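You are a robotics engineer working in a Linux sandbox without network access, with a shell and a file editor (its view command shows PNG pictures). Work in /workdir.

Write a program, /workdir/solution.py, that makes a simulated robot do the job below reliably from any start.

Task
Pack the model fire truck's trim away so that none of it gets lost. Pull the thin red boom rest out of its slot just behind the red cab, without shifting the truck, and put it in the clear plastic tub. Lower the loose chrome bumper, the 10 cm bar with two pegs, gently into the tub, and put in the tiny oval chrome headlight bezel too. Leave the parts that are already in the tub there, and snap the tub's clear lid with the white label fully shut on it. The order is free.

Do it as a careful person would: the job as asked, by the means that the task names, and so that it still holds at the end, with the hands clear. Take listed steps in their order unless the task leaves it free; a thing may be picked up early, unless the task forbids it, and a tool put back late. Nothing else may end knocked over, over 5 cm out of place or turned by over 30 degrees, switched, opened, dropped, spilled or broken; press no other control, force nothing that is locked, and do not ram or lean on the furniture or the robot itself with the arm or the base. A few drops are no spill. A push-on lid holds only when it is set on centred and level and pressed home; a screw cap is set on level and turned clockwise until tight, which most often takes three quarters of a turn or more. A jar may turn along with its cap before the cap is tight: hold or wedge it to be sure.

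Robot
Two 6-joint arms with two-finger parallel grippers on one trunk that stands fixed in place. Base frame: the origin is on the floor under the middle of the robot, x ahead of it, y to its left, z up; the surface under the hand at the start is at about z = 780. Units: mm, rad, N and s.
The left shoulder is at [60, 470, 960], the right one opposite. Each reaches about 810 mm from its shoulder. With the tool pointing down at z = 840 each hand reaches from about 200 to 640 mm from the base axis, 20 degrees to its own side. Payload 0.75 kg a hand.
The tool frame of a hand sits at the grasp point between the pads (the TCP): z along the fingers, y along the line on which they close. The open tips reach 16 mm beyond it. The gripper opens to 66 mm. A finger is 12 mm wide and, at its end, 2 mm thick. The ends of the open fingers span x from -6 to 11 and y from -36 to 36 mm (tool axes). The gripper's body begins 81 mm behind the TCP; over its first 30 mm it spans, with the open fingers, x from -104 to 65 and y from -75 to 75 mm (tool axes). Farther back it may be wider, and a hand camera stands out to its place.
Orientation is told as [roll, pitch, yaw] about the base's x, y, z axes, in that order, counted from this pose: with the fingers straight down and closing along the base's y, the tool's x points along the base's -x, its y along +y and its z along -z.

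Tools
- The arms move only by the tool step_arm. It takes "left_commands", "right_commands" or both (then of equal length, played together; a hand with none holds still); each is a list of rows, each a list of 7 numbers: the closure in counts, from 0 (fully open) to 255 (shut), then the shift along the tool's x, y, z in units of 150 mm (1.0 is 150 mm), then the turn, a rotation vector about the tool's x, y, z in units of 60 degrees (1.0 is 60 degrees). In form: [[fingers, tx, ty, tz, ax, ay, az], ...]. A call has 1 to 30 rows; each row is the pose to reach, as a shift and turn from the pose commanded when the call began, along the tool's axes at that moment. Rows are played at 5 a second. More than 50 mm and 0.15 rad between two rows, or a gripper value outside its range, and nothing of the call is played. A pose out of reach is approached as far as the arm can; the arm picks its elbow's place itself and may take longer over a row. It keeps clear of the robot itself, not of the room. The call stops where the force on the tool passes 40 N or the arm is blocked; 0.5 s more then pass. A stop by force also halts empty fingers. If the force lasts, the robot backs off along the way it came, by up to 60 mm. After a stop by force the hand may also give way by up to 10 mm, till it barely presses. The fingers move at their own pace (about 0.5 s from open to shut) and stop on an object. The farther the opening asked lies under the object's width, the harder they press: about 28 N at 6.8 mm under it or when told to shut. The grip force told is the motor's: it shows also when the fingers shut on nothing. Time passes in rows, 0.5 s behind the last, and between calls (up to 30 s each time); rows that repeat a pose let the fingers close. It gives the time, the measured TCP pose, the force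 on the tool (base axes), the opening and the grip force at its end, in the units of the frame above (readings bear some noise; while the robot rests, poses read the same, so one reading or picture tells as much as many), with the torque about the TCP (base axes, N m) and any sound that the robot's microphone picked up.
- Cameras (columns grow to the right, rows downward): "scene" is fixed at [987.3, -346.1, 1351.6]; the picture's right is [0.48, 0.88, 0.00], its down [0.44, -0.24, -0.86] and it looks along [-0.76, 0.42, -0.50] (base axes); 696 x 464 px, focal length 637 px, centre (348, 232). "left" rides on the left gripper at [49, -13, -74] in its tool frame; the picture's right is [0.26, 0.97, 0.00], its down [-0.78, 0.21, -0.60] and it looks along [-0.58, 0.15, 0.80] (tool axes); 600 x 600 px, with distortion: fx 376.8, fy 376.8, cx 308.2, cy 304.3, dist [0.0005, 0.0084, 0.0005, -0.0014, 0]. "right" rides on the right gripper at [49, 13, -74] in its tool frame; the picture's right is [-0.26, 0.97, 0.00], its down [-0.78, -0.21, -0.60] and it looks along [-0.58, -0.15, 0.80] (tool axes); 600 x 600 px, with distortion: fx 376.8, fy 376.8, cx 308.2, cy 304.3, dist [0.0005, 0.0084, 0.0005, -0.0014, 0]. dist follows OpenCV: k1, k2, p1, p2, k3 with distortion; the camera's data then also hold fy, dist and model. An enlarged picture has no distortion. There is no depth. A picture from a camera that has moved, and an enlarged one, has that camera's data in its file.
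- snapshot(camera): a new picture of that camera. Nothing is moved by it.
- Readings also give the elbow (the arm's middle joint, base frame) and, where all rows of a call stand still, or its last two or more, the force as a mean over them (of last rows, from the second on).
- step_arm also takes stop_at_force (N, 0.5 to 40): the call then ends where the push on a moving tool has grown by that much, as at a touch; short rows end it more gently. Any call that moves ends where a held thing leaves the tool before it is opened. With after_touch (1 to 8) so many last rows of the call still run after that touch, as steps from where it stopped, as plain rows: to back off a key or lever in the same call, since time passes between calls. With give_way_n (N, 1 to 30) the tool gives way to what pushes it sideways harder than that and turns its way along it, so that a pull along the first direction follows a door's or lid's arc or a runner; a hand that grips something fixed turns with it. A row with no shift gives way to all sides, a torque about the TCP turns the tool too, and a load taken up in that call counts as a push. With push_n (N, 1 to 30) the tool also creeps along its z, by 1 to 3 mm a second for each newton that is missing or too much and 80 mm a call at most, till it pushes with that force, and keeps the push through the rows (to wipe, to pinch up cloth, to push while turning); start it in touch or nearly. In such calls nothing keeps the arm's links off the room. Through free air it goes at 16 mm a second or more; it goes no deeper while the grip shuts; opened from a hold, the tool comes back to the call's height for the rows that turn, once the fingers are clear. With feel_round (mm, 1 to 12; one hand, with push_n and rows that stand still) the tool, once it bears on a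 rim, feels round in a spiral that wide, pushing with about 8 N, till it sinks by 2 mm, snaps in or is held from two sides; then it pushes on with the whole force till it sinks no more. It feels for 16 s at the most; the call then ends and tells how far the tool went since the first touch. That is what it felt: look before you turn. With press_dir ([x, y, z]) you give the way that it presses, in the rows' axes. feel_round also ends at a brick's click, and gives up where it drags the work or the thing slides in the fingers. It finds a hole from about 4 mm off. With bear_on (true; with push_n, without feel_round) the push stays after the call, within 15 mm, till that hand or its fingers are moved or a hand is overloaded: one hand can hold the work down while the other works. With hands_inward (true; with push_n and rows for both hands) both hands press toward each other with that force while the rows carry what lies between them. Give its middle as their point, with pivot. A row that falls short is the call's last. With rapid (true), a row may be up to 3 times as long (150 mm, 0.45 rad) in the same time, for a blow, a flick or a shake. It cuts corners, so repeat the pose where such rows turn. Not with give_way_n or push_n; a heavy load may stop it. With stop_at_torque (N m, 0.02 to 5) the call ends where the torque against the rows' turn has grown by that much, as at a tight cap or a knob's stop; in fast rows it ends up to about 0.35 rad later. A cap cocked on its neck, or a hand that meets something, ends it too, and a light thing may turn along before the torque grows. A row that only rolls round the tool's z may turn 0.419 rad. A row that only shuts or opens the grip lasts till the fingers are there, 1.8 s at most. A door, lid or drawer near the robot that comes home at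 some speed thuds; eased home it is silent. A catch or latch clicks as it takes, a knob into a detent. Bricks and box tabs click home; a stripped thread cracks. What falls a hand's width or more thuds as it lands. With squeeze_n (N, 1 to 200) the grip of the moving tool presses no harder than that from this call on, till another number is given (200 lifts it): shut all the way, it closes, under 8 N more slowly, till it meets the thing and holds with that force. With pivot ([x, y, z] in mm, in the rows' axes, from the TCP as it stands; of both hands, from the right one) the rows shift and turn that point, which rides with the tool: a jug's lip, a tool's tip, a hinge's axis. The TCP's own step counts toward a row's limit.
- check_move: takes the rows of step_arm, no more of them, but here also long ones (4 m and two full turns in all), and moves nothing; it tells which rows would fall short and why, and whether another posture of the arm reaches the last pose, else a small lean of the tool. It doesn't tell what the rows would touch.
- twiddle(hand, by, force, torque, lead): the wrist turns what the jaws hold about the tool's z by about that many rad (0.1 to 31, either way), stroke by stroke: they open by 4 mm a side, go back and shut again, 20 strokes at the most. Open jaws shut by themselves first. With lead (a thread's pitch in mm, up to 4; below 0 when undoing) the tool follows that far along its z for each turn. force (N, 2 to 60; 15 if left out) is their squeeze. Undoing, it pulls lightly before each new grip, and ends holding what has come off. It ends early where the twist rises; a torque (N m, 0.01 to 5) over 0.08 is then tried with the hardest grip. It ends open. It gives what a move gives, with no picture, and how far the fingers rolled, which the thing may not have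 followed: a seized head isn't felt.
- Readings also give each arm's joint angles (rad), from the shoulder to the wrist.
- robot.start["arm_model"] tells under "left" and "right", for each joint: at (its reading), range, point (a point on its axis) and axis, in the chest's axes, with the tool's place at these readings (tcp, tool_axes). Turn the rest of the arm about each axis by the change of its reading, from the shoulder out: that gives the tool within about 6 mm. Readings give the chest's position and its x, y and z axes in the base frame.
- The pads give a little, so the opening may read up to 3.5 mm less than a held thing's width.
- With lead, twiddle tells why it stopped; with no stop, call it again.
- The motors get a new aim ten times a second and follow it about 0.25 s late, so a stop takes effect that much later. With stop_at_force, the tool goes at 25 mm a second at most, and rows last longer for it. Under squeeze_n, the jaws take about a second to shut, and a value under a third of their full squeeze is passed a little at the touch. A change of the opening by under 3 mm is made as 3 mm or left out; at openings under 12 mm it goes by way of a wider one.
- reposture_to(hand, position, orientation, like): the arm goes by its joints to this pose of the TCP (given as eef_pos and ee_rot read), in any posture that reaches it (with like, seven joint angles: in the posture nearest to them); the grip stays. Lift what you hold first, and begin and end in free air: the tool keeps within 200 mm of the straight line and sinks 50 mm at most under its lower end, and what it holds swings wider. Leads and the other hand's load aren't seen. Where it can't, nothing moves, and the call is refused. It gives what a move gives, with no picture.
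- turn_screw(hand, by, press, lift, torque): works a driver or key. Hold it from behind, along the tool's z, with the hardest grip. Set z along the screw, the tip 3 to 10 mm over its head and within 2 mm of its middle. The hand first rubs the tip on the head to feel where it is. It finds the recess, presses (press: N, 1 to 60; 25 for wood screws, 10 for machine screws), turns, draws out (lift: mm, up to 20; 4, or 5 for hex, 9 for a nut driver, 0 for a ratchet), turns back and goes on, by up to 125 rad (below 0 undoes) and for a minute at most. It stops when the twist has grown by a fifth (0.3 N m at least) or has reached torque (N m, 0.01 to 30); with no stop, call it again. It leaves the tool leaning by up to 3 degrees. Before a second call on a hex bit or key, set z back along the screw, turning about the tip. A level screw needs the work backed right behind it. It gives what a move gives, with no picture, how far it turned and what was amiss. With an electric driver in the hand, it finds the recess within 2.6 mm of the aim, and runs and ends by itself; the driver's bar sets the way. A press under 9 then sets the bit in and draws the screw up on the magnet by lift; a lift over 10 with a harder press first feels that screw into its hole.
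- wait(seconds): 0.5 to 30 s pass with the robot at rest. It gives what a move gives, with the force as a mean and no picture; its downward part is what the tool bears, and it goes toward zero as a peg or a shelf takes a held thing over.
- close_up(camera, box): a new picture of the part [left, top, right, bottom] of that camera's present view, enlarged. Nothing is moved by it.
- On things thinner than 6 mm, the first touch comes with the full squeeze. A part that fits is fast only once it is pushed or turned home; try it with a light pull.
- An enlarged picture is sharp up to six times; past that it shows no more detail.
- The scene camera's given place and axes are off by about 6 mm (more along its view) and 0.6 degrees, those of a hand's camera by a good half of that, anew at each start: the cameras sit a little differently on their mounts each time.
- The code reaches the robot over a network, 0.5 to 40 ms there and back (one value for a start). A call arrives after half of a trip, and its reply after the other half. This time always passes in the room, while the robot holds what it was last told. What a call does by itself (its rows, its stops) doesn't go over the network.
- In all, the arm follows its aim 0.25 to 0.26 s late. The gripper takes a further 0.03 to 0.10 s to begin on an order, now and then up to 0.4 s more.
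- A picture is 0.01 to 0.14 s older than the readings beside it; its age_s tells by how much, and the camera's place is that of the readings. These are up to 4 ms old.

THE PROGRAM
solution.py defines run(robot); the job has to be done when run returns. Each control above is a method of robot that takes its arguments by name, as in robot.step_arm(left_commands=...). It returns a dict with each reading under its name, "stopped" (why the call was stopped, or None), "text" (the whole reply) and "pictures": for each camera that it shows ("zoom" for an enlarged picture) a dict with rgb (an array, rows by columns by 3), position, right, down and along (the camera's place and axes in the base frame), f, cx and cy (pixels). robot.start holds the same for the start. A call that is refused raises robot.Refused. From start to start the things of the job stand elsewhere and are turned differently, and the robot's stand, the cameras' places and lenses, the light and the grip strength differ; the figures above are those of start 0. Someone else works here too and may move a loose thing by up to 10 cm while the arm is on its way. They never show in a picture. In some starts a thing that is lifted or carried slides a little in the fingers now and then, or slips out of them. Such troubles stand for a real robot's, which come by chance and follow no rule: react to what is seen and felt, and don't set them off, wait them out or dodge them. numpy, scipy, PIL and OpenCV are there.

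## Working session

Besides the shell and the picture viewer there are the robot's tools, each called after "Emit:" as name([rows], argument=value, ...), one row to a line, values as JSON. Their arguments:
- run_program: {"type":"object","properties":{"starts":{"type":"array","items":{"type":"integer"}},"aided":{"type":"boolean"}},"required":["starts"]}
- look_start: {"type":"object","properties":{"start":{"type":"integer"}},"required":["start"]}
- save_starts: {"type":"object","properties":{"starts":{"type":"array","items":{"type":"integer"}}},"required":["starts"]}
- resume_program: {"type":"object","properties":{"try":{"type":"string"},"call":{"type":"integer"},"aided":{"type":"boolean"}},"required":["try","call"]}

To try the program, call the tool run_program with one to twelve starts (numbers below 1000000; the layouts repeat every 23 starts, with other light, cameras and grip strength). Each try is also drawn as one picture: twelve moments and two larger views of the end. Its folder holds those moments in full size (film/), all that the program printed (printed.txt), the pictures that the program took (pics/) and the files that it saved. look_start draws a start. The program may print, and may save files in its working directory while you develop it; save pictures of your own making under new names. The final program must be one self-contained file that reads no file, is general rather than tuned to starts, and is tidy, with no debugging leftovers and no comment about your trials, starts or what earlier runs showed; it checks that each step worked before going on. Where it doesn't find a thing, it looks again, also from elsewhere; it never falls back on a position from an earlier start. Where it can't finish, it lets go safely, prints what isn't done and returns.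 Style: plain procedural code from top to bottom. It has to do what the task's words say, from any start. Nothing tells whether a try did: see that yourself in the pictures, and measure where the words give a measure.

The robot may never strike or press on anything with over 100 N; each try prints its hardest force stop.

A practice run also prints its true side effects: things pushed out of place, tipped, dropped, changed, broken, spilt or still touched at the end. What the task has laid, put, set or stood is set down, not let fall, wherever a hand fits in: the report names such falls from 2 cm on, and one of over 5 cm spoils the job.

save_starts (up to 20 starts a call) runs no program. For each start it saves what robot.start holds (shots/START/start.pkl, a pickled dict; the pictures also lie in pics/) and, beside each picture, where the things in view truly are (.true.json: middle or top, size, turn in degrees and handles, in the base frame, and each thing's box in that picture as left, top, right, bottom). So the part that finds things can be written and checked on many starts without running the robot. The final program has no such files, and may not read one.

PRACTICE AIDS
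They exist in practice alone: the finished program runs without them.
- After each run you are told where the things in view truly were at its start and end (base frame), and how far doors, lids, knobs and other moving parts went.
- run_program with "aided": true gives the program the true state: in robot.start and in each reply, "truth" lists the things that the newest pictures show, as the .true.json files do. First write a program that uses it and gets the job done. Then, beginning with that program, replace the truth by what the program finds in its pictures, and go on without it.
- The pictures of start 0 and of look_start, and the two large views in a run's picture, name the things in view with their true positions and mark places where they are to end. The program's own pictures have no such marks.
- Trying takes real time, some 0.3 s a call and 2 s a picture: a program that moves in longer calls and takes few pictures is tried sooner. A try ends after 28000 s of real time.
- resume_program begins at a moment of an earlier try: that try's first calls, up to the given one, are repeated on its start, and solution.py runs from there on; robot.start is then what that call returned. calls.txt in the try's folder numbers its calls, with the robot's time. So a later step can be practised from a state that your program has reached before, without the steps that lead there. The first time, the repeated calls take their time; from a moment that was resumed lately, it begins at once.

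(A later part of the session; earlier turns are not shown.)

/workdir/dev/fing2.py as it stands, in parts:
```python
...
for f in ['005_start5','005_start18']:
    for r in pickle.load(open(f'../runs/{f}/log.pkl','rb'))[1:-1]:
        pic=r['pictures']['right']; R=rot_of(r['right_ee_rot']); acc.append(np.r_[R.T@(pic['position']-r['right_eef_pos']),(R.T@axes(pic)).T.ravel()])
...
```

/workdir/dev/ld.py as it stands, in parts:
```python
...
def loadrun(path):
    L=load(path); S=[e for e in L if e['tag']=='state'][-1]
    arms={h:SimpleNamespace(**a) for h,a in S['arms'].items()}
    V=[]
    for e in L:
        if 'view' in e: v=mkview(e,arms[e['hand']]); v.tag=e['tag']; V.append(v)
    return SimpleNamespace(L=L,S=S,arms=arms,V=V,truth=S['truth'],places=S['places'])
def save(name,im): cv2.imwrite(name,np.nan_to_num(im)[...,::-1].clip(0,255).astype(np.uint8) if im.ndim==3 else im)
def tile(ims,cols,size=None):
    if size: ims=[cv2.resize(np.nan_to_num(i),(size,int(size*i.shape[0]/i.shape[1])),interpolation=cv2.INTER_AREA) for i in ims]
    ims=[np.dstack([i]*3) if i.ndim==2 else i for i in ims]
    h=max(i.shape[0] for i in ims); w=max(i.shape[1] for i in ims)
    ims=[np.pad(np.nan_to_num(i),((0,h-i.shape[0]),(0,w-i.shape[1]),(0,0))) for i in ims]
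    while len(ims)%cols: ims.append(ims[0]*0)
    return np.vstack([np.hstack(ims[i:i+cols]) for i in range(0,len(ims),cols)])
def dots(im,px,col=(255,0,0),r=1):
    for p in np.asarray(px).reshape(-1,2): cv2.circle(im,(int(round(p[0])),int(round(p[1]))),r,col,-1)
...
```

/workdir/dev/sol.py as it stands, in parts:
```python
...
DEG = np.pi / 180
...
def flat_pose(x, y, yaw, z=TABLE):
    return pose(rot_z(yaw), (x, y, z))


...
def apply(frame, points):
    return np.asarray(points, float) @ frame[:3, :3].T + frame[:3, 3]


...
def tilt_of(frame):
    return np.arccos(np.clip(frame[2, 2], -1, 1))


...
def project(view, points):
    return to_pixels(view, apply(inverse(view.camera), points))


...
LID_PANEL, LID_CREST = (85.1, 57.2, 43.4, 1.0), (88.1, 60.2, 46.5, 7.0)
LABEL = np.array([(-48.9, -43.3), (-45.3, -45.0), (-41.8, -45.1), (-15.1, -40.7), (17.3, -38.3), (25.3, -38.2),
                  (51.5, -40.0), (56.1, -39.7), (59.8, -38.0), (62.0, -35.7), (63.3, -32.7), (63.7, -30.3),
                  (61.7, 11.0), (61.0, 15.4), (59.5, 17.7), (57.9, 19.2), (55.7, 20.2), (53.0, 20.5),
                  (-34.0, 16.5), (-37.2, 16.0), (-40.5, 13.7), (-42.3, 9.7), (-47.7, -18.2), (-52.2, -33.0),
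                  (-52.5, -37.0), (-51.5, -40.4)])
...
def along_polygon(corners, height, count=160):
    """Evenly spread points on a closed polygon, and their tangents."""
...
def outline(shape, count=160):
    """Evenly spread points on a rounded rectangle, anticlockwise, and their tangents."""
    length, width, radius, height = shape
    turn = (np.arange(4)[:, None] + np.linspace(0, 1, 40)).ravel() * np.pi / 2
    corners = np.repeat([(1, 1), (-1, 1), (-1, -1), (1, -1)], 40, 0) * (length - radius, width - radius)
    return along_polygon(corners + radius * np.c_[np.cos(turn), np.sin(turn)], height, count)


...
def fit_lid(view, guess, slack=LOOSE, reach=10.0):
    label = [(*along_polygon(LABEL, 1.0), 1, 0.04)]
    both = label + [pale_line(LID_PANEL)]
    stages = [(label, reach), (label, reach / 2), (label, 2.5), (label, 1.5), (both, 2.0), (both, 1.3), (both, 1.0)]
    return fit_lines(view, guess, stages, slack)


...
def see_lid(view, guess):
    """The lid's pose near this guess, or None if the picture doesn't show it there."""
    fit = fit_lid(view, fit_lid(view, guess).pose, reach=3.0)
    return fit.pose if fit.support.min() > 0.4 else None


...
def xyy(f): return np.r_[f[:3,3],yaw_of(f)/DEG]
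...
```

Emit:
run_program(starts=[7,8,9,10,11,12,13,14], aided=true)

```text
start 7: the program ran to its end; ended at 587 s after 330 calls; force stops 0; side effects: none; picture: runs/063_start7/film.png
truly, at the start (base frame, mm): boom rest middle [638.0, 53.0, 854.0], turned -89.0 degrees; parts tub middle [408.0, 41.0, 805.0], turned 110.0 degrees; chrome bumper middle [348.0, 275.0, 792.0], turned 161.0 degrees; headlight bezel middle [422.0, 259.0, 782.0], turned -19.0 degrees; tub lid middle [380.0, -150.0, 783.0], turned -90.0 degrees; roof beacon middle [399.0, 16.0, 786.0], turned 106.0 degrees; roof beacon middle [390.0, 47.0, 786.0], turned 106.0 degrees; model extinguisher middle [453.0, 39.0, 785.0], turned 106.0 degrees; model extinguisher middle [446.0, 60.0, 785.0], turned 116.0 degrees; rear left wheel middle [608.0, -175.0, 804.0], turned to -0.0 degrees (shut 0.0, open 360.0); model fire truck middle [640.0, -49.0, 824.0], turned -89.0 degrees; magnifier head middle [652.0, 268.0, 1254.0], turned to -0.0 degrees (shut -15.0, open 60.0); front left wheel middle [595.0, 104.0, 804.0], turned to -0.0 degrees (shut 0.0, open 360.0); truck cab middle [637.0, 128.0, 841.0], turned -89.0 degrees; front right wheel middle [679.0, 106.0, 804.0], turned to -0.0 degrees (shut 0.0, open 360.0)
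truly, at the end (base frame, mm): boom rest middle [638.0, 53.0, 854.0], turned -89.0 degrees; parts tub middle [412.0, 36.0, 805.0], turned 108.0 degrees; chrome bumper middle [348.0, 275.0, 792.0], turned 161.0 degrees; headlight bezel middle [422.0, 259.0, 782.0], turned -19.0 degrees; clothes peg leg middle [521.0, 590.0, 790.0], turned to -0.0 degrees (shut 0.0, open 14.0); wax tin middle [555.0, -480.0, 787.0], turned -90.0 degrees; clothes peg middle [520.0, 585.0, 784.0], turned -95.0 degrees; clothes peg leg middle [550.0, 590.0, 790.0], turned to -0.0 degrees (shut 0.0, open 14.0); clothes peg middle [550.0, 585.0, 784.0], turned -87.0 degrees; clothes peg leg middle [579.0, 590.0, 790.0], turned to -0.0 degrees (shut 0.0, open 14.0); clothes peg middle [580.0, 585.0, 784.0], turned -79.0 degrees; cement brush middle [545.0, -661.0, 783.0], turned -92.0 degrees; dusting brush middle [507.0, -684.0, 785.0], turned -89.0 degrees; wide paint brush middle [580.0, -662.0, 784.0], turned -86.0 degrees; fine paint brush middle [612.0, -661.0, 783.0], turned -89.0 degrees; mixing cup middle [670.0, -570.0, 801.0], turned -90.0 degrees
truly, parts that move: rear left wheel turns from 0 (shut) to 360 (open) degrees: -0 at the start, -0 to -0 on the way, -0 at the end; magnifier head turns from -15 (shut) to 60 (open) degrees: -0 at the start, -0 to -0 on the way, -0 at the end; front left wheel turns from 0 (shut) to 360 (open) degrees: -0 at the start, -0 to -0 on the way, -0 at the end; front right wheel turns from 0 (shut) to 360 (open) degrees: -0 at the start, -0 to -0 on the way, -0 at the end; clothes peg leg turns from 0 (shut) to 14 (open) degrees: -0 at the start, -0 to -0 on the way, -0 at the end; clothes peg leg turns from 0 (shut) to 14 (open) degrees: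 -0 at the start, -0 to -0 on the way, -0 at the end; clothes peg leg turns from 0 (shut) to 14 (open) degrees: -0 at the start, -0 to -0 on the way, -0 at the end; clothes peg leg turns from 0 (shut) to 14 (open) degrees: -0 at the start, -0 to -0 on the way, -0 at the end
The lid slipped out of the fingers.
The lid slipped out of the fingers.
Not done: bumper, boom rest, bezel, lid
  72   145s       !! DROPPED at 10
  89   176s       !! DROPPED at 11

start 8: the program ran to its end; ended at 605 s after 328 calls; force stops 0; side effects: none; picture: runs/063_start8/film.png
truly, at the start (base frame, mm): boom rest middle [638.0, 54.0, 854.0], turned -89.0 degrees; parts tub middle [415.0, 28.0, 805.0], turned 94.0 degrees; chrome bumper middle [338.0, 299.0, 792.0], turned 32.0 degrees; headlight bezel middle [286.0, 122.0, 782.0], turned -151.0 degrees; truck cab middle [637.0, 128.0, 841.0], turned -89.0 degrees; magnifier head middle [651.0, 268.0, 1254.0], turned to -0.0 degrees (shut -15.0, open 60.0); tub lid middle [380.0, -150.0, 783.0], turned -90.0 degrees; roof beacon middle [400.0, 7.0, 786.0], turned 90.0 degrees; roof beacon middle [400.0, 39.0, 786.0], turned 90.0 degrees; model extinguisher middle [458.0, 36.0, 785.0], turned 100.0 degrees; model extinguisher middle [458.0, 14.0, 785.0], turned 90.0 degrees; clothes peg leg middle [520.0, 590.0, 790.0], turned to -0.0 degrees (shut 0.0, open 14.0); clothes peg middle [520.0, 585.0, 784.0], turned -95.0 degrees; clothes peg leg middle [550.0, 590.0, 790.0], turned to -0.0 degrees (shut 0.0, open 14.0); clothes peg middle [550.0, 585.0, 784.0], turned -87.0 degrees; clothes peg leg middle [579.0, 590.0, 790.0], turned to -0.0 degrees (shut 0.0, open 14.0)
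truly, at the end (base frame, mm): boom rest middle [638.0, 54.0, 854.0], turned -89.0 degrees; parts tub middle [411.0, 28.0, 805.0], turned 94.0 degrees; chrome bumper middle [338.0, 299.0, 792.0], turned 32.0 degrees; headlight bezel middle [286.0, 122.0, 782.0], turned -151.0 degrees; clothes peg leg middle [520.0, 590.0, 790.0], turned to -0.0 degrees (shut 0.0, open 14.0); wax tin middle [555.0, -480.0, 787.0], turned -90.0 degrees; clothes peg middle [520.0, 585.0, 784.0], turned -95.0 degrees; clothes peg leg middle [550.0, 590.0, 790.0], turned to -0.0 degrees (shut 0.0, open 14.0); clothes peg middle [550.0, 585.0, 784.0], turned -87.0 degrees; clothes peg leg middle [579.0, 590.0, 790.0], turned to -0.0 degrees (shut 0.0, open 14.0); clothes peg middle [580.0, 585.0, 784.0], turned -79.0 degrees; cement brush middle [545.0, -661.0, 783.0], turned -92.0 degrees; dusting brush middle [507.0, -684.0, 785.0], turned -89.0 degrees; wide paint brush middle [580.0, -662.0, 784.0], turned -86.0 degrees; fine paint brush middle [612.0, -661.0, 783.0], turned -89.0 degrees; mixing cup middle [670.0, -570.0, 801.0], turned -90.0 degrees
truly, parts that move: magnifier head turns from -15 (shut) to 60 (open) degrees: -0 at the start, -0 to -0 on the way, -0 at the end; clothes peg leg turns from 0 (shut) to 14 (open) degrees: -0 at the start, -0 to -0 on the way, -0 at the end; clothes peg leg turns from 0 (shut) to 14 (open) degrees: -0 at the start, -0 to -0 on the way, -0 at the end; clothes peg leg turns from 0 (shut) to 14 (open) degrees: -0 at the start, -0 to -0 on the way, -0 at the end; front left wheel turns from 0 (shut) to 360 (open) degrees: -0 at the start, -0 to -0 on the way, -0 at the end; rear left wheel turns from 0 (shut) to 360 (open) degrees: -0 at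 the start, -0 to -0 on the way, -0 at the end; front right wheel turns from 0 (shut) to 360 (open) degrees: -0 at the start, -0 to -0 on the way, -0 at the end
The lid slipped out of the fingers.
The lid slipped out of the fingers.
Not done: bumper, boom rest, bezel
  72   146s       !! DROPPED at 8
  89   178s       !! DROPPED at 9
 321   588s        !! stopped None ['heard: snap']

start 9: the program ran to its end; ended at 328 s after 178 calls; force stops 0; side effects: none; picture: runs/063_start9/film.png
truly, at the start (base frame, mm): boom rest middle [638.0, 53.0, 854.0], turned -89.0 degrees; parts tub middle [370.0, 44.0, 805.0], turned -105.0 degrees; chrome bumper middle [302.0, 252.0, 792.0], turned 27.0 degrees; headlight bezel middle [244.0, 168.0, 782.0], turned -113.0 degrees; tub lid middle [380.0, -150.0, 783.0], turned -90.0 degrees; roof beacon middle [381.0, 28.0, 786.0], turned -109.0 degrees; model extinguisher middle [328.0, 50.0, 785.0], turned -99.0 degrees; roof beacon middle [392.0, 59.0, 786.0], turned -109.0 degrees; model extinguisher middle [335.0, 71.0, 785.0], turned -109.0 degrees; magnifier head middle [652.0, 268.0, 1254.0], turned to -0.0 degrees (shut -15.0, open 60.0); rear left wheel middle [608.0, -175.0, 804.0], turned to -0.0 degrees (shut 0.0, open 360.0); truck cab middle [637.0, 128.0, 841.0], turned -89.0 degrees; model fire truck middle [640.0, -49.0, 824.0], turned -89.0 degrees; front left wheel middle [595.0, 104.0, 804.0], turned to -0.0 degrees (shut 0.0, open 360.0)
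truly, at the end (base frame, mm): boom rest middle [638.0, 53.0, 854.0], turned -89.0 degrees; parts tub middle [366.0, 29.0, 805.0], turned -103.0 degrees; chrome bumper middle [302.0, 252.0, 792.0], turned 27.0 degrees; headlight bezel middle [244.0, 168.0, 782.0], turned -113.0 degrees; wax tin middle [555.0, -480.0, 787.0], turned -90.0 degrees; cement brush middle [545.0, -661.0, 783.0], turned -92.0 degrees; dusting brush middle [507.0, -684.0, 785.0], turned -89.0 degrees; wide paint brush middle [580.0, -662.0, 784.0], turned -86.0 degrees; fine paint brush middle [612.0, -661.0, 783.0], turned -89.0 degrees; mixing cup middle [670.0, -570.0, 801.0], turned -90.0 degrees; magnifier head middle [652.0, 268.0, 1254.0], turned to -0.0 degrees (shut -15.0, open 60.0)
truly, parts that move: magnifier head turns from -15 (shut) to 60 (open) degrees: -0 at the start, -0 to -0 on the way, -0 at the end; rear left wheel turns from 0 (shut) to 360 (open) degrees: -0 at the start, -0 to -0 on the way, -0 at the end; front left wheel turns from 0 (shut) to 360 (open) degrees: -0 at the start, -0 to -0 on the way, -0 at the end; clothes peg leg turns from 0 (shut) to 14 (open) degrees: -0 at the start, -0 to -0 on the way, -0 at the end; clothes peg leg turns from 0 (shut) to 14 (open) degrees: -0 at the start, -0 to -0 on the way, -0 at the end; clothes peg leg turns from 0 (shut) to 14 (open) degrees: -0 at the start, -0 to -0 on the way, -0 at the end; clothes peg leg turns from 0 (shut) to 14 (open) degrees: -0 at the start, -0 to -0 on the way, -0 at the end; front right wheel turns from 0 (shut) to 360 (open) degrees: -0 at the start, -0 to -0 on the way, -0 at the end
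The lid slipped out of the fingers.
The lid slipped out of the fingers.
Not done: bumper, boom rest, bezel
  73   143s       !! DROPPED at 9
 108   204s       !! DROPPED at 14
 171   311s        !! stopped None ['heard: snap']

start 10: the program ran to its end; ended at 397 s after 241 calls; force stops 0; side effects: none; picture: runs/063_start10/film.png
truly, at the start (base frame, mm): boom rest middle [638.0, -146.0, 854.0], turned -89.0 degrees; parts tub middle [392.0, -156.0, 805.0], turned 169.0 degrees; chrome bumper middle [384.0, 14.0, 792.0], turned -144.0 degrees; headlight bezel middle [285.0, 72.0, 782.0], turned 128.0 degrees; model extinguisher middle [395.0, -113.0, 785.0], turned 175.0 degrees; model extinguisher middle [416.0, -119.0, 785.0], turned 165.0 degrees; roof beacon middle [377.0, -168.0, 786.0], turned 165.0 degrees; tub lid middle [380.0, -350.0, 783.0], turned -90.0 degrees; roof beacon middle [408.0, -176.0, 786.0], turned 165.0 degrees; truck cab middle [637.0, -72.0, 841.0], turned -89.0 degrees; front left wheel middle [595.0, -96.0, 804.0], turned to -0.0 degrees (shut 0.0, open 360.0); magnifier head middle [651.0, 68.0, 1254.0], turned to -0.0 degrees (shut -15.0, open 60.0); front right wheel middle [679.0, -94.0, 804.0], turned to -0.0 degrees (shut 0.0, open 360.0); rear left wheel middle [608.0, -375.0, 804.0], turned to -0.0 degrees (shut 0.0, open 360.0); model fire truck middle [640.0, -249.0, 824.0], turned -89.0 degrees
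truly, at the end (base frame, mm): boom rest middle [638.0, -146.0, 854.0], turned -89.0 degrees; parts tub middle [387.0, -159.0, 805.0], turned 169.0 degrees; chrome bumper middle [384.0, 14.0, 792.0], turned -144.0 degrees; headlight bezel middle [285.0, 72.0, 782.0], turned 128.0 degrees; rear left wheel middle [608.0, -375.0, 804.0], turned to -0.0 degrees (shut 0.0, open 360.0); tub lid middle [387.0, -159.0, 828.0], turned -12.0 degrees; roof beacon middle [406.0, -179.0, 786.0], turned 155.0 degrees; roof beacon middle [367.0, -167.0, 786.0], turned -85.0 degrees; wax tin middle [555.0, -680.0, 787.0], turned -90.0 degrees; model extinguisher middle [411.0, -121.0, 785.0], turned 164.0 degrees; model extinguisher middle [390.0, -115.0, 785.0], turned 174.0 degrees; model fire truck middle [640.0, -249.0, 824.0], turned -89.0 degrees
truly, parts that move: front left wheel turns from 0 (shut) to 360 (open) degrees: -0 at the start, -0 to -0 on the way, -0 at the end; magnifier head turns from -15 (shut) to 60 (open) degrees: -0 at the start, -0 to -0 on the way, -0 at the end; front right wheel turns from 0 (shut) to 360 (open) degrees: -0 at the start, -0 to -0 on the way, -0 at the end; rear left wheel turns from 0 (shut) to 360 (open) degrees: -0 at the start, -0 to -0 on the way, -0 at the end; clothes peg leg turns from 0 (shut) to 14 (open) degrees: -0 at the start, -0 to -0 on the way, -0 at the end; clothes peg leg turns from 0 (shut) to 14 (open) degrees: -0 at the start, -0 to -0 on the way, -0 at the end; clothes peg leg turns from 0 (shut) to 14 (open) degrees: -0 at the start, -0 to -0 on the way, -0 at the end; clothes peg leg turns from 0 (shut) to 14 (open) degrees: -0 at the start, -0 to -0 on the way, -0 at the end
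The lid slipped out of the fingers.
The lid slipped out of the fingers.
Not done: bumper, boom rest, bezel
  68   121s       !! DROPPED at 4
  85   150s       !! DROPPED at 7
 234   380s        !! stopped None ['heard: snap']

start 11: the program ran to its end; ended at 358 s after 190 calls; force stops 0; side effects: none; picture: runs/063_start11/film.png
truly, at the start (base frame, mm): boom rest middle [638.0, 53.0, 854.0], turned -89.0 degrees; parts tub middle [390.0, 31.0, 805.0], turned -11.0 degrees; chrome bumper middle [393.0, 240.0, 792.0], turned -103.0 degrees; headlight bezel middle [320.0, 298.0, 782.0], turned 36.0 degrees; tub lid middle [380.0, -150.0, 783.0], turned -90.0 degrees; model extinguisher middle [366.0, -7.0, 785.0], turned -15.0 degrees; model extinguisher middle [387.0, -12.0, 785.0], turned -5.0 degrees; roof beacon middle [374.0, 51.0, 786.0], turned -15.0 degrees; roof beacon middle [405.0, 43.0, 786.0], turned -15.0 degrees; rear left wheel middle [608.0, -175.0, 804.0], turned to -0.0 degrees (shut 0.0, open 360.0); model fire truck middle [640.0, -49.0, 824.0], turned -89.0 degrees; front left wheel middle [595.0, 104.0, 804.0], turned to -0.0 degrees (shut 0.0, open 360.0); truck cab middle [637.0, 128.0, 841.0], turned -89.0 degrees
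truly, at the end (base frame, mm): parts tub middle [393.0, 31.0, 805.0], turned -17.0 degrees; chrome bumper middle [393.0, 240.0, 792.0], turned -103.0 degrees; headlight bezel middle [320.0, 298.0, 782.0], turned 36.0 degrees; wax tin middle [555.0, -480.0, 787.0], turned -90.0 degrees; cement brush middle [545.0, -661.0, 783.0], turned -92.0 degrees; dusting brush middle [507.0, -684.0, 785.0], turned -89.0 degrees; wide paint brush middle [580.0, -662.0, 784.0], turned -86.0 degrees; fine paint brush middle [612.0, -661.0, 783.0], turned -89.0 degrees; mixing cup middle [670.0, -570.0, 801.0], turned -90.0 degrees
truly, parts that move: rear left wheel turns from 0 (shut) to 360 (open) degrees: -0 at the start, -0 to -0 on the way, -0 at the end; front left wheel turns from 0 (shut) to 360 (open) degrees: -0 at the start, -0 to -0 on the way, -0 at the end; clothes peg leg turns from 0 (shut) to 14 (open) degrees: -0 at the start, -0 to -0 on the way, -0 at the end; clothes peg leg turns from 0 (shut) to 14 (open) degrees: -0 at the start, -0 to -0 on the way, -0 at the end; clothes peg leg turns from 0 (shut) to 14 (open) degrees: -0 at the start, -0 to -0 on the way, -0 at the end; clothes peg leg turns from 0 (shut) to 14 (open) degrees: -0 at the start, -0 to -0 on the way, -0 at the end
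The lid slipped out of the fingers.
The lid slipped out of the fingers.
The lid slipped out of the fingers.
The lid slipped out of the fingers.
Not done: bumper, boom rest, bezel
  67   136s       !! stopped stopped in row 6 (right hand): the held thing left the tool; the commanded pose is now the measured one []
  87   172s       !! stopped stopped in row 10 (right hand): the held thing left the tool; the commanded pose is now the measured one []
 111   213s       !! DROPPED at 5
 127   239s       !! DROPPED at 5
 183   341s        !! stopped None ['heard: snap']

start 12: the program ran to its end; ended at 361 s after 194 calls; force stops 0; side effects: none; picture: runs/063_start12/film.png
truly, at the start (base frame, mm): boom rest middle [638.0, 53.0, 854.0], turned -89.0 degrees; parts tub middle [390.0, 19.0, 805.0], turned 73.0 degrees; chrome bumper middle [376.0, 303.0, 792.0], turned -88.0 degrees; headlight bezel middle [354.0, 183.0, 782.0], turned -139.0 degrees; tub lid middle [380.0, -150.0, 783.0], turned -90.0 degrees; roof beacon middle [368.0, 5.0, 786.0], turned 69.0 degrees; model extinguisher middle [425.0, -9.0, 785.0], turned 69.0 degrees; roof beacon middle [379.0, 35.0, 786.0], turned 69.0 degrees; model extinguisher middle [432.0, 12.0, 785.0], turned 79.0 degrees; rear left wheel middle [608.0, -175.0, 804.0], turned to -0.0 degrees (shut 0.0, open 360.0); model fire truck middle [640.0, -49.0, 824.0], turned -89.0 degrees; magnifier head middle [652.0, 268.0, 1254.0], turned to -0.0 degrees (shut -15.0, open 60.0); front left wheel middle [595.0, 104.0, 804.0], turned to -0.0 degrees (shut 0.0, open 360.0); truck cab middle [637.0, 128.0, 841.0], turned -89.0 degrees
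truly, at the end (base frame, mm): boom rest middle [638.0, 53.0, 854.0], turned -89.0 degrees; parts tub middle [387.0, 14.0, 805.0], turned 77.0 degrees; headlight bezel middle [354.0, 183.0, 782.0], turned -139.0 degrees; wax tin middle [555.0, -480.0, 787.0], turned -90.0 degrees; cement brush middle [545.0, -661.0, 783.0], turned -92.0 degrees; dusting brush middle [507.0, -684.0, 785.0], turned -89.0 degrees; wide paint brush middle [580.0, -662.0, 784.0], turned -86.0 degrees; fine paint brush middle [612.0, -661.0, 783.0], turned -89.0 degrees; mixing cup middle [670.0, -570.0, 801.0], turned -90.0 degrees; magnifier head middle [652.0, 268.0, 1254.0], turned to -0.0 degrees (shut -15.0, open 60.0)
truly, parts that move: rear left wheel turns from 0 (shut) to 360 (open) degrees: -0 at the start, -0 to -0 on the way, -0 at the end; magnifier head turns from -15 (shut) to 60 (open) degrees: -0 at the start, -0 to -0 on the way, -0 at the end; front left wheel turns from 0 (shut) to 360 (open) degrees: -0 at the start, -0 to -0 on the way, -0 at the end; clothes peg leg turns from 0 (shut) to 14 (open) degrees: -0 at the start, -0 to -0 on the way, -0 at the end; clothes peg leg turns from 0 (shut) to 14 (open) degrees: -0 at the start, -0 to -0 on the way, -0 at the end; clothes peg leg turns from 0 (shut) to 14 (open) degrees: -0 at the start, -0 to -0 on the way, -0 at the end; clothes peg leg turns from 0 (shut) to 14 (open) degrees: -0 at the start, -0 to -0 on the way, -0 at the end; front right wheel turns from 0 (shut) to 360 (open) degrees: -0 at the start, -0 to -0 on the way, -0 at the end
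The lid slipped out of the fingers.
The lid slipped out of the fingers.
Not done: bumper, boom rest, bezel
  72   143s       !! DROPPED at 9
 125   235s       !! DROPPED at 16
 187   344s        !! stopped None ['heard: snap']

start 13: the program ran to its end; ended at 271 s after 147 calls; force stops 0; side effects: none; picture: runs/063_start13/film.png
truly, at the start (base frame, mm): boom rest middle [638.0, 53.0, 854.0], turned -89.0 degrees; parts tub middle [364.0, 29.0, 805.0], turned -2.0 degrees; chrome bumper middle [331.0, 303.0, 792.0], turned 5.0 degrees; headlight bezel middle [246.0, 59.0, 782.0], turned -100.0 degrees; roof beacon middle [345.0, 47.0, 786.0], turned -6.0 degrees; roof beacon middle [377.0, 43.0, 786.0], turned -6.0 degrees; model extinguisher middle [346.0, -12.0, 785.0], turned -6.0 degrees; model extinguisher middle [368.0, -14.0, 785.0], turned 4.0 degrees; tub lid middle [380.0, -150.0, 783.0], turned -90.0 degrees; front left wheel middle [595.0, 104.0, 804.0], turned to -0.0 degrees (shut 0.0, open 360.0); truck cab middle [637.0, 128.0, 841.0], turned -89.0 degrees; model fire truck middle [640.0, -49.0, 824.0], turned -89.0 degrees; rear left wheel middle [608.0, -175.0, 804.0], turned to -0.0 degrees (shut 0.0, open 360.0)
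truly, at the end (base frame, mm): boom rest middle [638.0, 53.0, 854.0], turned -89.0 degrees; parts tub middle [364.0, 29.0, 805.0], turned -2.0 degrees; chrome bumper middle [331.0, 303.0, 792.0], turned 5.0 degrees; headlight bezel middle [246.0, 59.0, 782.0], turned -100.0 degrees; wax tin middle [555.0, -480.0, 787.0], turned -90.0 degrees; clothes peg leg middle [521.0, 590.0, 790.0], turned to -0.0 degrees (shut 0.0, open 14.0); clothes peg middle [520.0, 585.0, 784.0], turned -95.0 degrees; clothes peg leg middle [550.0, 590.0, 790.0], turned to -0.0 degrees (shut 0.0, open 14.0); clothes peg middle [550.0, 585.0, 784.0], turned -87.0 degrees; clothes peg leg middle [579.0, 590.0, 790.0], turned to -0.0 degrees (shut 0.0, open 14.0); clothes peg middle [580.0, 585.0, 784.0], turned -79.0 degrees; cement brush middle [545.0, -661.0, 783.0], turned -92.0 degrees; dusting brush middle [507.0, -684.0, 785.0], turned -89.0 degrees; wide paint brush middle [580.0, -662.0, 784.0], turned -86.0 degrees; fine paint brush middle [612.0, -661.0, 783.0], turned -89.0 degrees; mixing cup middle [670.0, -570.0, 801.0], turned -90.0 degrees
truly, parts that move: front left wheel turns from 0 (shut) to 360 (open) degrees: -0 at the start, -0 to -0 on the way, -0 at the end; rear left wheel turns from 0 (shut) to 360 (open) degrees: -0 at the start, -0 to -0 on the way, -0 at the end; clothes peg leg turns from 0 (shut) to 14 (open) degrees: -0 at the start, -0 to -0 on the way, -0 at the end; clothes peg leg turns from 0 (shut) to 14 (open) degrees: -0 at the start, -0 to -0 on the way, -0 at the end; clothes peg leg turns from 0 (shut) to 14 (open) degrees: -0 at the start, -0 to -0 on the way, -0 at the end
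The lid slipped out of the fingers.
The lid slipped out of the fingers.
Not done: bumper, boom rest, bezel
  72   144s       !! DROPPED at 16
  89   173s       !! DROPPED at 23
 140   254s        !! stopped None ['heard: snap']

start 14: the program ran to its end; ended at 599 s after 334 calls; force stops 0; side effects: none; picture: runs/063_start14/film.png
truly, at the start (base frame, mm): boom rest middle [638.0, 53.0, 854.0], turned -89.0 degrees; parts tub middle [372.0, 47.0, 805.0], turned -140.0 degrees; chrome bumper middle [450.0, 289.0, 792.0], turned -30.0 degrees; headlight bezel middle [300.0, 299.0, 782.0], turned 7.0 degrees; tub lid middle [380.0, -150.0, 783.0], turned -90.0 degrees; roof beacon middle [372.0, 28.0, 786.0], turned -144.0 degrees; roof beacon middle [398.0, 47.0, 786.0], turned -144.0 degrees; model extinguisher middle [340.0, 76.0, 785.0], turned -134.0 degrees; model extinguisher middle [358.0, 89.0, 785.0], turned -144.0 degrees; magnifier head middle [652.0, 268.0, 1254.0], turned to -0.0 degrees (shut -15.0, open 60.0); rear left wheel middle [608.0, -175.0, 804.0], turned to -0.0 degrees (shut 0.0, open 360.0); model fire truck middle [640.0, -49.0, 824.0], turned -89.0 degrees; front left wheel middle [595.0, 104.0, 804.0], turned to -0.0 degrees (shut 0.0, open 360.0); truck cab middle [637.0, 128.0, 841.0], turned -89.0 degrees
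truly, at the end (base frame, mm): boom rest middle [638.0, 53.0, 854.0], turned -89.0 degrees; parts tub middle [380.0, 52.0, 805.0], turned -138.0 degrees; chrome bumper middle [450.0, 289.0, 792.0], turned -30.0 degrees; headlight bezel middle [300.0, 299.0, 782.0], turned 7.0 degrees; wax tin middle [555.0, -480.0, 787.0], turned -90.0 degrees; cement brush middle [545.0, -661.0, 783.0], turned -92.0 degrees; dusting brush middle [507.0, -684.0, 785.0], turned -89.0 degrees; wide paint brush middle [580.0, -662.0, 784.0], turned -86.0 degrees; fine paint brush middle [612.0, -661.0, 783.0], turned -89.0 degrees; mixing cup middle [670.0, -570.0, 801.0], turned -90.0 degrees; magnifier head middle [652.0, 268.0, 1254.0], turned to -0.0 degrees (shut -15.0, open 60.0)
truly, parts that move: magnifier head turns from -15 (shut) to 60 (open) degrees: -0 at the start, -0 to -0 on the way, -0 at the end; rear left wheel turns from 0 (shut) to 360 (open) degrees: -0 at the start, -0 to -0 on the way, -0 at the end; front left wheel turns from 0 (shut) to 360 (open) degrees: -0 at the start, -0 to -0 on the way, -0 at the end; clothes peg leg turns from 0 (shut) to 14 (open) degrees: -0 at the start, -0 to -0 on the way, -0 at the end; clothes peg leg turns from 0 (shut) to 14 (open) degrees: -0 at the start, -0 to -0 on the way, -0 at the end; clothes peg leg turns from 0 (shut) to 14 (open) degrees: -0 at the start, -0 to -0 on the way, -0 at the end; clothes peg leg turns from 0 (shut) to 14 (open) degrees: -0 at the start, -0 to -0 on the way, -0 at the end
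The lid slipped out of the fingers.
The lid slipped out of the fingers.
Not done: bumper, boom rest, bezel
  73   145s       !! DROPPED at 9
  90   175s       !! DROPPED at 11
 327   582s        !! stopped None ['heard: snap']
```

```bash
cd /workdir; python3 dev/digest.py 063 | grep -v -e "^   take" | cut -c1-400 | sed 's/cal@.*//'; f() { awk -v k=$2 '/DROPPED/{n++} n==k' runs/063_start$1/trace.txt | grep -v -e survey -e tub_off -e "find_ring" -e "TRUTH [mbhc]" | sed -E 's/ +/ /g; s/ 780.0//g; s/ t0.0//g; s/ F \[.*//' | cut -c1-130 | head -$3; }; f 7 2 60
```

```text
063_start7 
    DROP@72 arr!72 SETF DROP@89 SETF SURVEY@121 SURVEY@129 SURVEY@138 SETF SURVEY@178 SURVEY@186 SURVEY@195 SETF arr!206 SURVEY@240 SURVEY@248 SURVEY@257 SETF SURVEY@297 SURVEY@305 SURVEY@314 SETF
063_start8 
    DROP@72 arr!72 SETF DROP@89 SETF SURVEY@116 SURVEY@124 SURVEY@133 SETF arr!143 SURVEY@173 SURVEY@181 SURVEY@190 SETF arr!200 SURVEY@229 SURVEY@237 SURVEY@246 SETF arr!256 SETT [2.8 3.7 5.8 6.7] NUDGE [2. 2.7 1.8 2.5] P22T [0.5 1.2 0.4 1.1]
063_start9 
    DROP@73 arr!73 SETF DROP@108 SETF SETT [2.6 3.3 4.6 5.2] NUDGE [0.9 1.3 1. 1.3] P22T [-0.3 0. -0.2 0.1]
063_start10 
    DROP@68 SETF DROP@85 SETF SETF SETT [3.6 4.6 5.5 6.4] NUDGE [3.8 3.4 5.2 4.9] NUDGE [1.8 1.5 1.5 1.2] P16T [1.1 0.7 0.6 0.3]
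063_start11 
    SLIP@67 SETF SLIP@87 SETF DROP@111 SETF DROP@127 SETF SETT [4.9 3. 6.6 4.8] NUDGE [1.6 1.7 2.1 2.2] P10T [0.4 0.4 0.8 0.9]
063_start12 
    DROP@72 arr!72 SETF DROP@125 SETF SETT [3.4 4.1 5. 5.7] NUDGE [1.5 2. 1.5 2. ] P19T [0.6 1. 0.3 0.8]
063_start13 
    DROP@72 SETF DROP@89 SETF SETT [1.9 2. 1.5 1.6] P16T [0.4 0.6 0. 0.2]
063_start14 
    DROP@73 arr!73 SETF DROP@90 SETF SURVEY@122 SURVEY@130 SURVEY@139 SETF SURVEY@179 SURVEY@187 SURVEY@196 SETF SURVEY@236 SURVEY@244 SURVEY@253 SETF SETT [2.5 4.4 4.1 6. ] NUDGE [1.7 1.8 1.6 1.7] P16T [0.4 0.5 0.4 0.5]
 89 176s !! DROPPED at 11
 89 176s carry_lid left -> False 
 89 176s set_lid_on left -> False 
 92 182s TRUTH parts tub [411.0, 36.0, 805.0] 110.0 0
 92 182s TRUTH tub lid [408.0, 27.0, 833.0] -70.0 4
 92 182s refit_ring view lid -> True <408.7 27.4 830.0 y19.7 t3.7>
 92 182s best_pinch -> (left <3.0 61.5 18.0 y180.0>) 
 105 202s arrive left <391.5 87.9 843.9 y-160.3 t3.9> -> True off [0.4 0.2 0.7]
 106 209s take left lid <409.2 27.9 829.8 y19.7 t3.9> 7.60 -> True tip [390. 84.3 827.8] open 11.0
 106 209s grip_lid -> left 
 109 214s carry_lid left -> True 
 112 220s TRUTH parts tub [416.0, 45.0, 834.0] 111.0 3
 112 220s TRUTH tub lid [412.0, 36.0, 862.0] -69.0 2
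 112 220s see_lid view <410.9 42.2 856.1 y20.4 t0.8> -> <412.7 35.6 858.9 y20.7 t1.5> <1.4 -6.3 78.4 y0.6 t1.5>
 112 220s refit_ring view tub -> False <409.2 41.1 780.5 y20.2>
 115 226s TRUTH parts tub [331.0, 409.0, 861.0] 90.0 2
 115 226s TRUTH tub lid [325.0, 402.0, 888.0] -90.0 1
 115 226s refit_ring view tub -> False <409.2 41.1 780.5 y20.2>
 123 236s refit_ring view tub -> False <409.2 41.1 780.5 y20.2>
 125 240s TRUTH tub lid [323.0, 402.0, 888.0] -90.0 1
 131 246s refit_ring view tub -> False <409.2 41.1 780.5 y20.2>
 141 262s refit_ring view tub -> False <409.2 41.1 780.5 y20.2>
 141 262s set_lid_on left -> False 
 149 279s arrive left <391.5 92.9 841.3 y-160.5 t3.5> [-0. -0. -1.] -> True off [-0.3 1.2 -2.2]
 152 284s let_go left 18.00 -> None tip [387.7 89.8 854. ] open 18.1
 155 288s TRUTH parts tub [411.0, 35.0, 805.0] 109.0 0
 155 288s TRUTH tub lid [408.0, 28.0, 833.0] -71.0 4
 155 288s refit_ring view lid -> True <408.5 27.8 829.9 y19.2 t3.7>
 155 288s best_pinch -> (left <3.0 61.5 18.0 y180.0>) 
 163 301s arrive left <391.5 88.3 844.0 y-160.9 t3.8> -> True off [-0.4 0.4 0.9]
 164 307s take left lid <408.6 28.2 829.7 y19.1 t3.8> 7.60 -> True tip [390.2 85. 827.2] open 11.0
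 164 307s grip_lid -> left 
 167 313s carry_lid left -> True 
 169 317s TRUTH parts tub [416.0, 45.0, 833.0] 110.0 3
 169 317s TRUTH tub lid [412.0, 36.0, 861.0] -70.0 2
 169 317s see_lid view <410.0 41.2 853.5 y20.4 t0.5> -> <412.9 35.8 857.7 y20.4 t1.6> <1.7 -6.3 77.2 y0.2 t1.6>
 169 317s refit_ring view tub -> False <409.2 41.1 780.5 y20.2>
 172 322s TRUTH parts tub [332.0, 410.0, 861.0] 90.0 2
 172 322s TRUTH tub lid [325.0, 404.0, 889.0] -90.0 2
 172 322s refit_ring view tub -> False <409.2 41.1 780.5 y20.2>
 180 333s refit_ring view tub -> False <409.2 41.1 780.5 y20.2>
 188 343s refit_ring view tub -> False <409.2 41.1 780.5 y20.2>
 198 359s TRUTH parts tub [332.0, 410.0, 863.0] 90.0 3
 198 359s refit_ring view tub -> False <409.2 41.1 780.5 y20.2>
 198 359s set_lid_on left -> False 
 206 376s arrive left <390.4 92.2 839.9 y-161.0 t3.2> [-0. -0. -1.] -> False off [-0.2 0.8 -3.1]
 209 380s let_go left 18.00 -> None tip [386.9 88.9 853.7] open 18.1
 212 385s TRUTH parts tub [411.0, 35.0, 805.0] 109.0 0
 212 385s TRUTH tub lid [407.0, 27.0, 833.0] -71.0 4
 212 385s refit_ring view lid -> True <408.1 27.0 829.8 y18.8 t3.7>
 212 385s best_pinch -> (left <3.0 61.5 18.0 y180.0>) 
 225 404s arrive left <391.3 87.6 844.1 y-161.3 t3.8> -> True off [-0.5 1. 0.4]
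 226 411s take left lid <408.1 27.4 829.9 y18.7 t3.8> 7.60 -> True tip [390.7 83.2 827.6] open 11.0
 226 411s grip_lid -> left 
 229 417s carry_lid left -> True 
 231 420s TRUTH parts tub [417.0, 43.0, 834.0] 111.0 2
 231 420s TRUTH tub lid [412.0, 35.0, 862.0] -69.0 2
 231 420s see_lid view <410.1 40.8 856.2 y20.5 t0.4> -> <413.0 34.1 858.9 y20.7 t1.9> <1.2 -7.8 78.3 y0.5 t1.9>
 231 420s refit_ring view tub -> False <409.2 41.1 780.5 y20.2>
 234 426s TRUTH parts tub [334.0, 410.0, 858.0] 90.0 2
```

```bash
cd /workdir; python3 - <<'EOF'
import glob,re,collections
W=collections.defaultdict(list)
for f in sorted(glob.glob('runs/0[3-6]*/trace.txt')):
    for l in open(f):
        m=re.search(r' take \w+ ([a-z ]+?) <(.*?)> ([\d.]+) -> (\w+) .*open ([\d.]+)',l)
        if m:
            z=float(m.group(2).split()[2]); k=m.group(1)+('^' if m.group(1)=='lid' and z>790 else '')+' '+m.group(3)
            W[k].append(round(float(m.group(5))))
for k,v in sorted(W.items()): print(k,sorted(collections.Counter(v).items()))
EOF
f() { awk -v k=$2 '/DROPPED/{n++} n==k' runs/063_start$1/trace.txt | grep -v -e survey -e tub_off -e "find_ring" -e "TRUTH [mbhc]" | sed -E 's/ +/ /g; s/ 780.0//g; s/ t0.0//g; s/ F \[.*//' | cut -c1-130 | head -$3; }; f 10 2 32; f 12 1 22
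```

```text
bezel 7.50 [(4, 2), (6, 14), (7, 73)]
boom rest 17.70 [(0, 1), (17, 8)]
boom rest 3.00 [(2, 49), (3, 25)]
bumper 14.60 [(0, 2), (14, 99), (15, 1)]
bumper on its front 10.00 [(2, 3), (4, 1), (6, 2), (8, 3), (12, 1)]
lid 7.60 [(8, 81)]
lid^ 7.60 [(8, 34), (11, 15), (13, 2), (14, 1)]
 85 150s !! DROPPED at 7
 85 150s carry_lid right -> False 
 85 150s set_lid_on right -> False 
 88 155s TRUTH tub lid [391.0, -152.0, 832.0] -11.0 1
 88 155s refit_ring view lid -> True <395.7 -152.2 829.1 y79.2 t1.0>
 88 155s best_pinch -> (right <3.0 61.5 18.0 y180.0>) 
 96 167s arrive right <335.2 -137.9 846.3 y-100.8 t0.9> -> True off [-0.1 -0.1 0.2]
 97 169s take right lid <395.2 -152.2 828.5 y79.2 t0.9> 7.60 -> True tip [ 335.3 -140. 830.2] open 7.5
 97 169s grip_lid -> right 
 100 174s carry_lid right -> True 
 102 178s TRUTH parts tub [390.0, -155.0, 805.0] 169.0 0
 102 178s TRUTH tub lid [394.0, -155.0, 856.0] -11.0 0
 102 178s see_lid view <397.3 -156.6 851.3 y79.2> -> <396.9 -153.9 852.4 y79.1 t0.3> <2.1 -0.4 72.4 y-0.3 t0.3>
 102 178s refit_ring view tub -> True <393.5 -155.2 779.9 y79.6>
 107 185s arrive right <334.6 -143.3 846.8 y-100.4 t0.4> -> True off [-0.2 -1.1 -1. ]
 108 185s TRUTH tub lid [390.0, -157.0, 833.0] -11.0 0
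 108 185s see_lid view <393.6 -154.3 830.7 y79.4 t0.2> -> None 
 111 189s carry_lid right -> True 
 113 191s TRUTH tub lid [391.0, -154.0, 856.0] -11.0 1
 113 191s see_lid view <394.5 -151.6 852.9 y79.6 t0.8> -> None 
 113 191s refit_ring view tub -> True <393.7 -155.5 y79.7>
 115 193s carry_lid right -> True 
 117 194s TRUTH tub lid [391.0, -156.0, 854.0] -11.0 1
 117 194s see_lid view <395.2 -152.6 852.2 y79.6 t0.7> -> None 
 117 194s refit_ring view tub -> True <393.5 -155.4 y79.5>
 119 197s carry_lid right -> True 
 121 198s TRUTH tub lid [390.0, -159.0, 858.0] -11.0 0
 121 198s see_lid view <394.1 -156.8 855.7 y79.1 t0.2> -> None 
 121 198s refit_ring view tub -> True <393.5 -155.2 780.2 y79.6>
 123 201s carry_lid right -> True 
 125 202s TRUTH tub lid [391.0, -157.0, 856.0] -11.0 0
 125 202s see_lid view <394.7 -154.4 853.9 y79.6 t0.4> -> <394.4 -156.7 852.7 y79.4 t0.2> <-1.3 -1.1 72.4 y-0.2 t0.2>
 72 143s !! DROPPED at 9
 72 143s arrive right <375.5 -44.5 847.6 y163.2 t0.6> -> False off [ 3.9 11.3 -57.4]
 73 143s TRUTH tub lid [387.0, 10.0, 833.0] -107.0 3
 73 143s set_lid_on right -> False 
 76 150s refit_ring view lid -> True <385.8 8.8 829.7 y-17.4 t2.8>
 76 150s best_pinch -> (left <3.0 61.5 18.0 y180.0>) 
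 89 169s arrive left <407.8 67.8 844.3 y162.7 t2.8> -> True off [-0.9 0.3 0.5]
 90 175s take left lid <386.4 9.2 829.3 y-17.3 t2.8> 7.60 -> False tip [407.5 66.8 827.9] open 13.1
 93 180s let_go left 24.00 -> None tip [408.5 64.4 855.4] open 24.1
 93 180s best_pinch -> (left <3.0 61.5 18.0 y180.0>) 
 96 183s TRUTH parts tub [389.0, 15.0, 805.0] 73.0 0
 96 183s TRUTH tub lid [386.0, 7.0, 833.0] -107.0 3
 107 199s arrive left <406.9 65.1 844.3 y162.8 t2.7> -> True off [ 0.8 -1.1 0.6]
 108 206s take left lid <385.7 6.5 829.2 y-17.2 t2.7> 7.60 -> False tip [404.2 65.6 827.8] open 13.1
 111 211s let_go left 24.00 -> None tip [405.4 67.1 853.9] open 24.1
 111 211s best_pinch -> (left <3.0 61.5 18.0 y180.0>) 
 114 214s TRUTH parts tub [386.0, 13.0, 805.0] 73.0 0
 114 214s TRUTH tub lid [383.0, 6.0, 833.0] -106.0 3
 120 223s arrive left <403.3 63.7 844.5 y163.5 t2.8> -> True off [-0.5 0.4 -0.5]
 121 229s take left lid <382.8 4.8 829.5 y-16.5 t2.8> 7.60 -> True tip [402.2 61.3 831.5] open 7.6
 121 229s grip_lid -> left 
```

```bash
cd /workdir/dev; cat > t61.py <<'EOF'
from ld import *
R=loadrun('063_start10')
vs=[v for v in R.V if v.tag=='set_lid_on']
print(len(vs))
ims=[]
for k,g in ((0,(396.9,-153.9,852.4)),(1,(393.6,-156.3,830.7)),(2,(394.5,-153.6,852.9)),(3,(395.2,-155.6,852.2))):
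    v=vs[k]; guess=flat_pose(g[0],g[1],79.4*DEG,g[2])
    f1=fit_lid(v,guess); f=fit_lid(v,f1.pose,reach=3.0); print(k,f1.support,f.support,f.in_view,xyy(f.pose),tilt_of(f.pose)/DEG)
    im=v.rgb.copy()
    if k%2: dots(im,project(v,apply(f.pose,outline(LID_PANEL,60)[0])),r=0); dots(im,project(v,apply(f.pose,along_polygon(LABEL,1.0,50)[0])),(0,0,255),r=0)
    c=project(v,guess[:3,3]).astype(int); ims.append(cv2.resize(im[max(c[1]-110,0):c[1]+110,c[0]-150:c[0]+150],None,fx=2,fy=2,interpolation=cv2.INTER_CUBIC))
save('m1.png',tile(ims,2))
EOF
python3 t61.py; grep -c "see_lid.*-> None" ../runs/0[3-6]*/trace.txt | grep -v ":0" | sed 's#../runs/##; s#/trace.txt##' | tr '\n' ' '
```

```text
15
0 [0.78 0.27] [0.77 0.31] 1.0 [ 394.04 -151.38  855.38   78.13] 2.7406164760650213
1 [0. 0.] [0. 0.] 0.0 [ 393.6 -156.3  830.7   79.4] 0.0
2 [0.22 0.05] [0.21 0.05] 0.965625 [ 391.74 -147.51  864.75   79.51] 4.088364381697131
3 [0.88 0.38] [0.88 0.38] 1.0 [ 394.66 -153.13  852.11   79.38] 0.5579725218121826
030_start15:2 030_start16:2 031_start17:3 031_start19:2 033_start56:3 063_start10:8 
```

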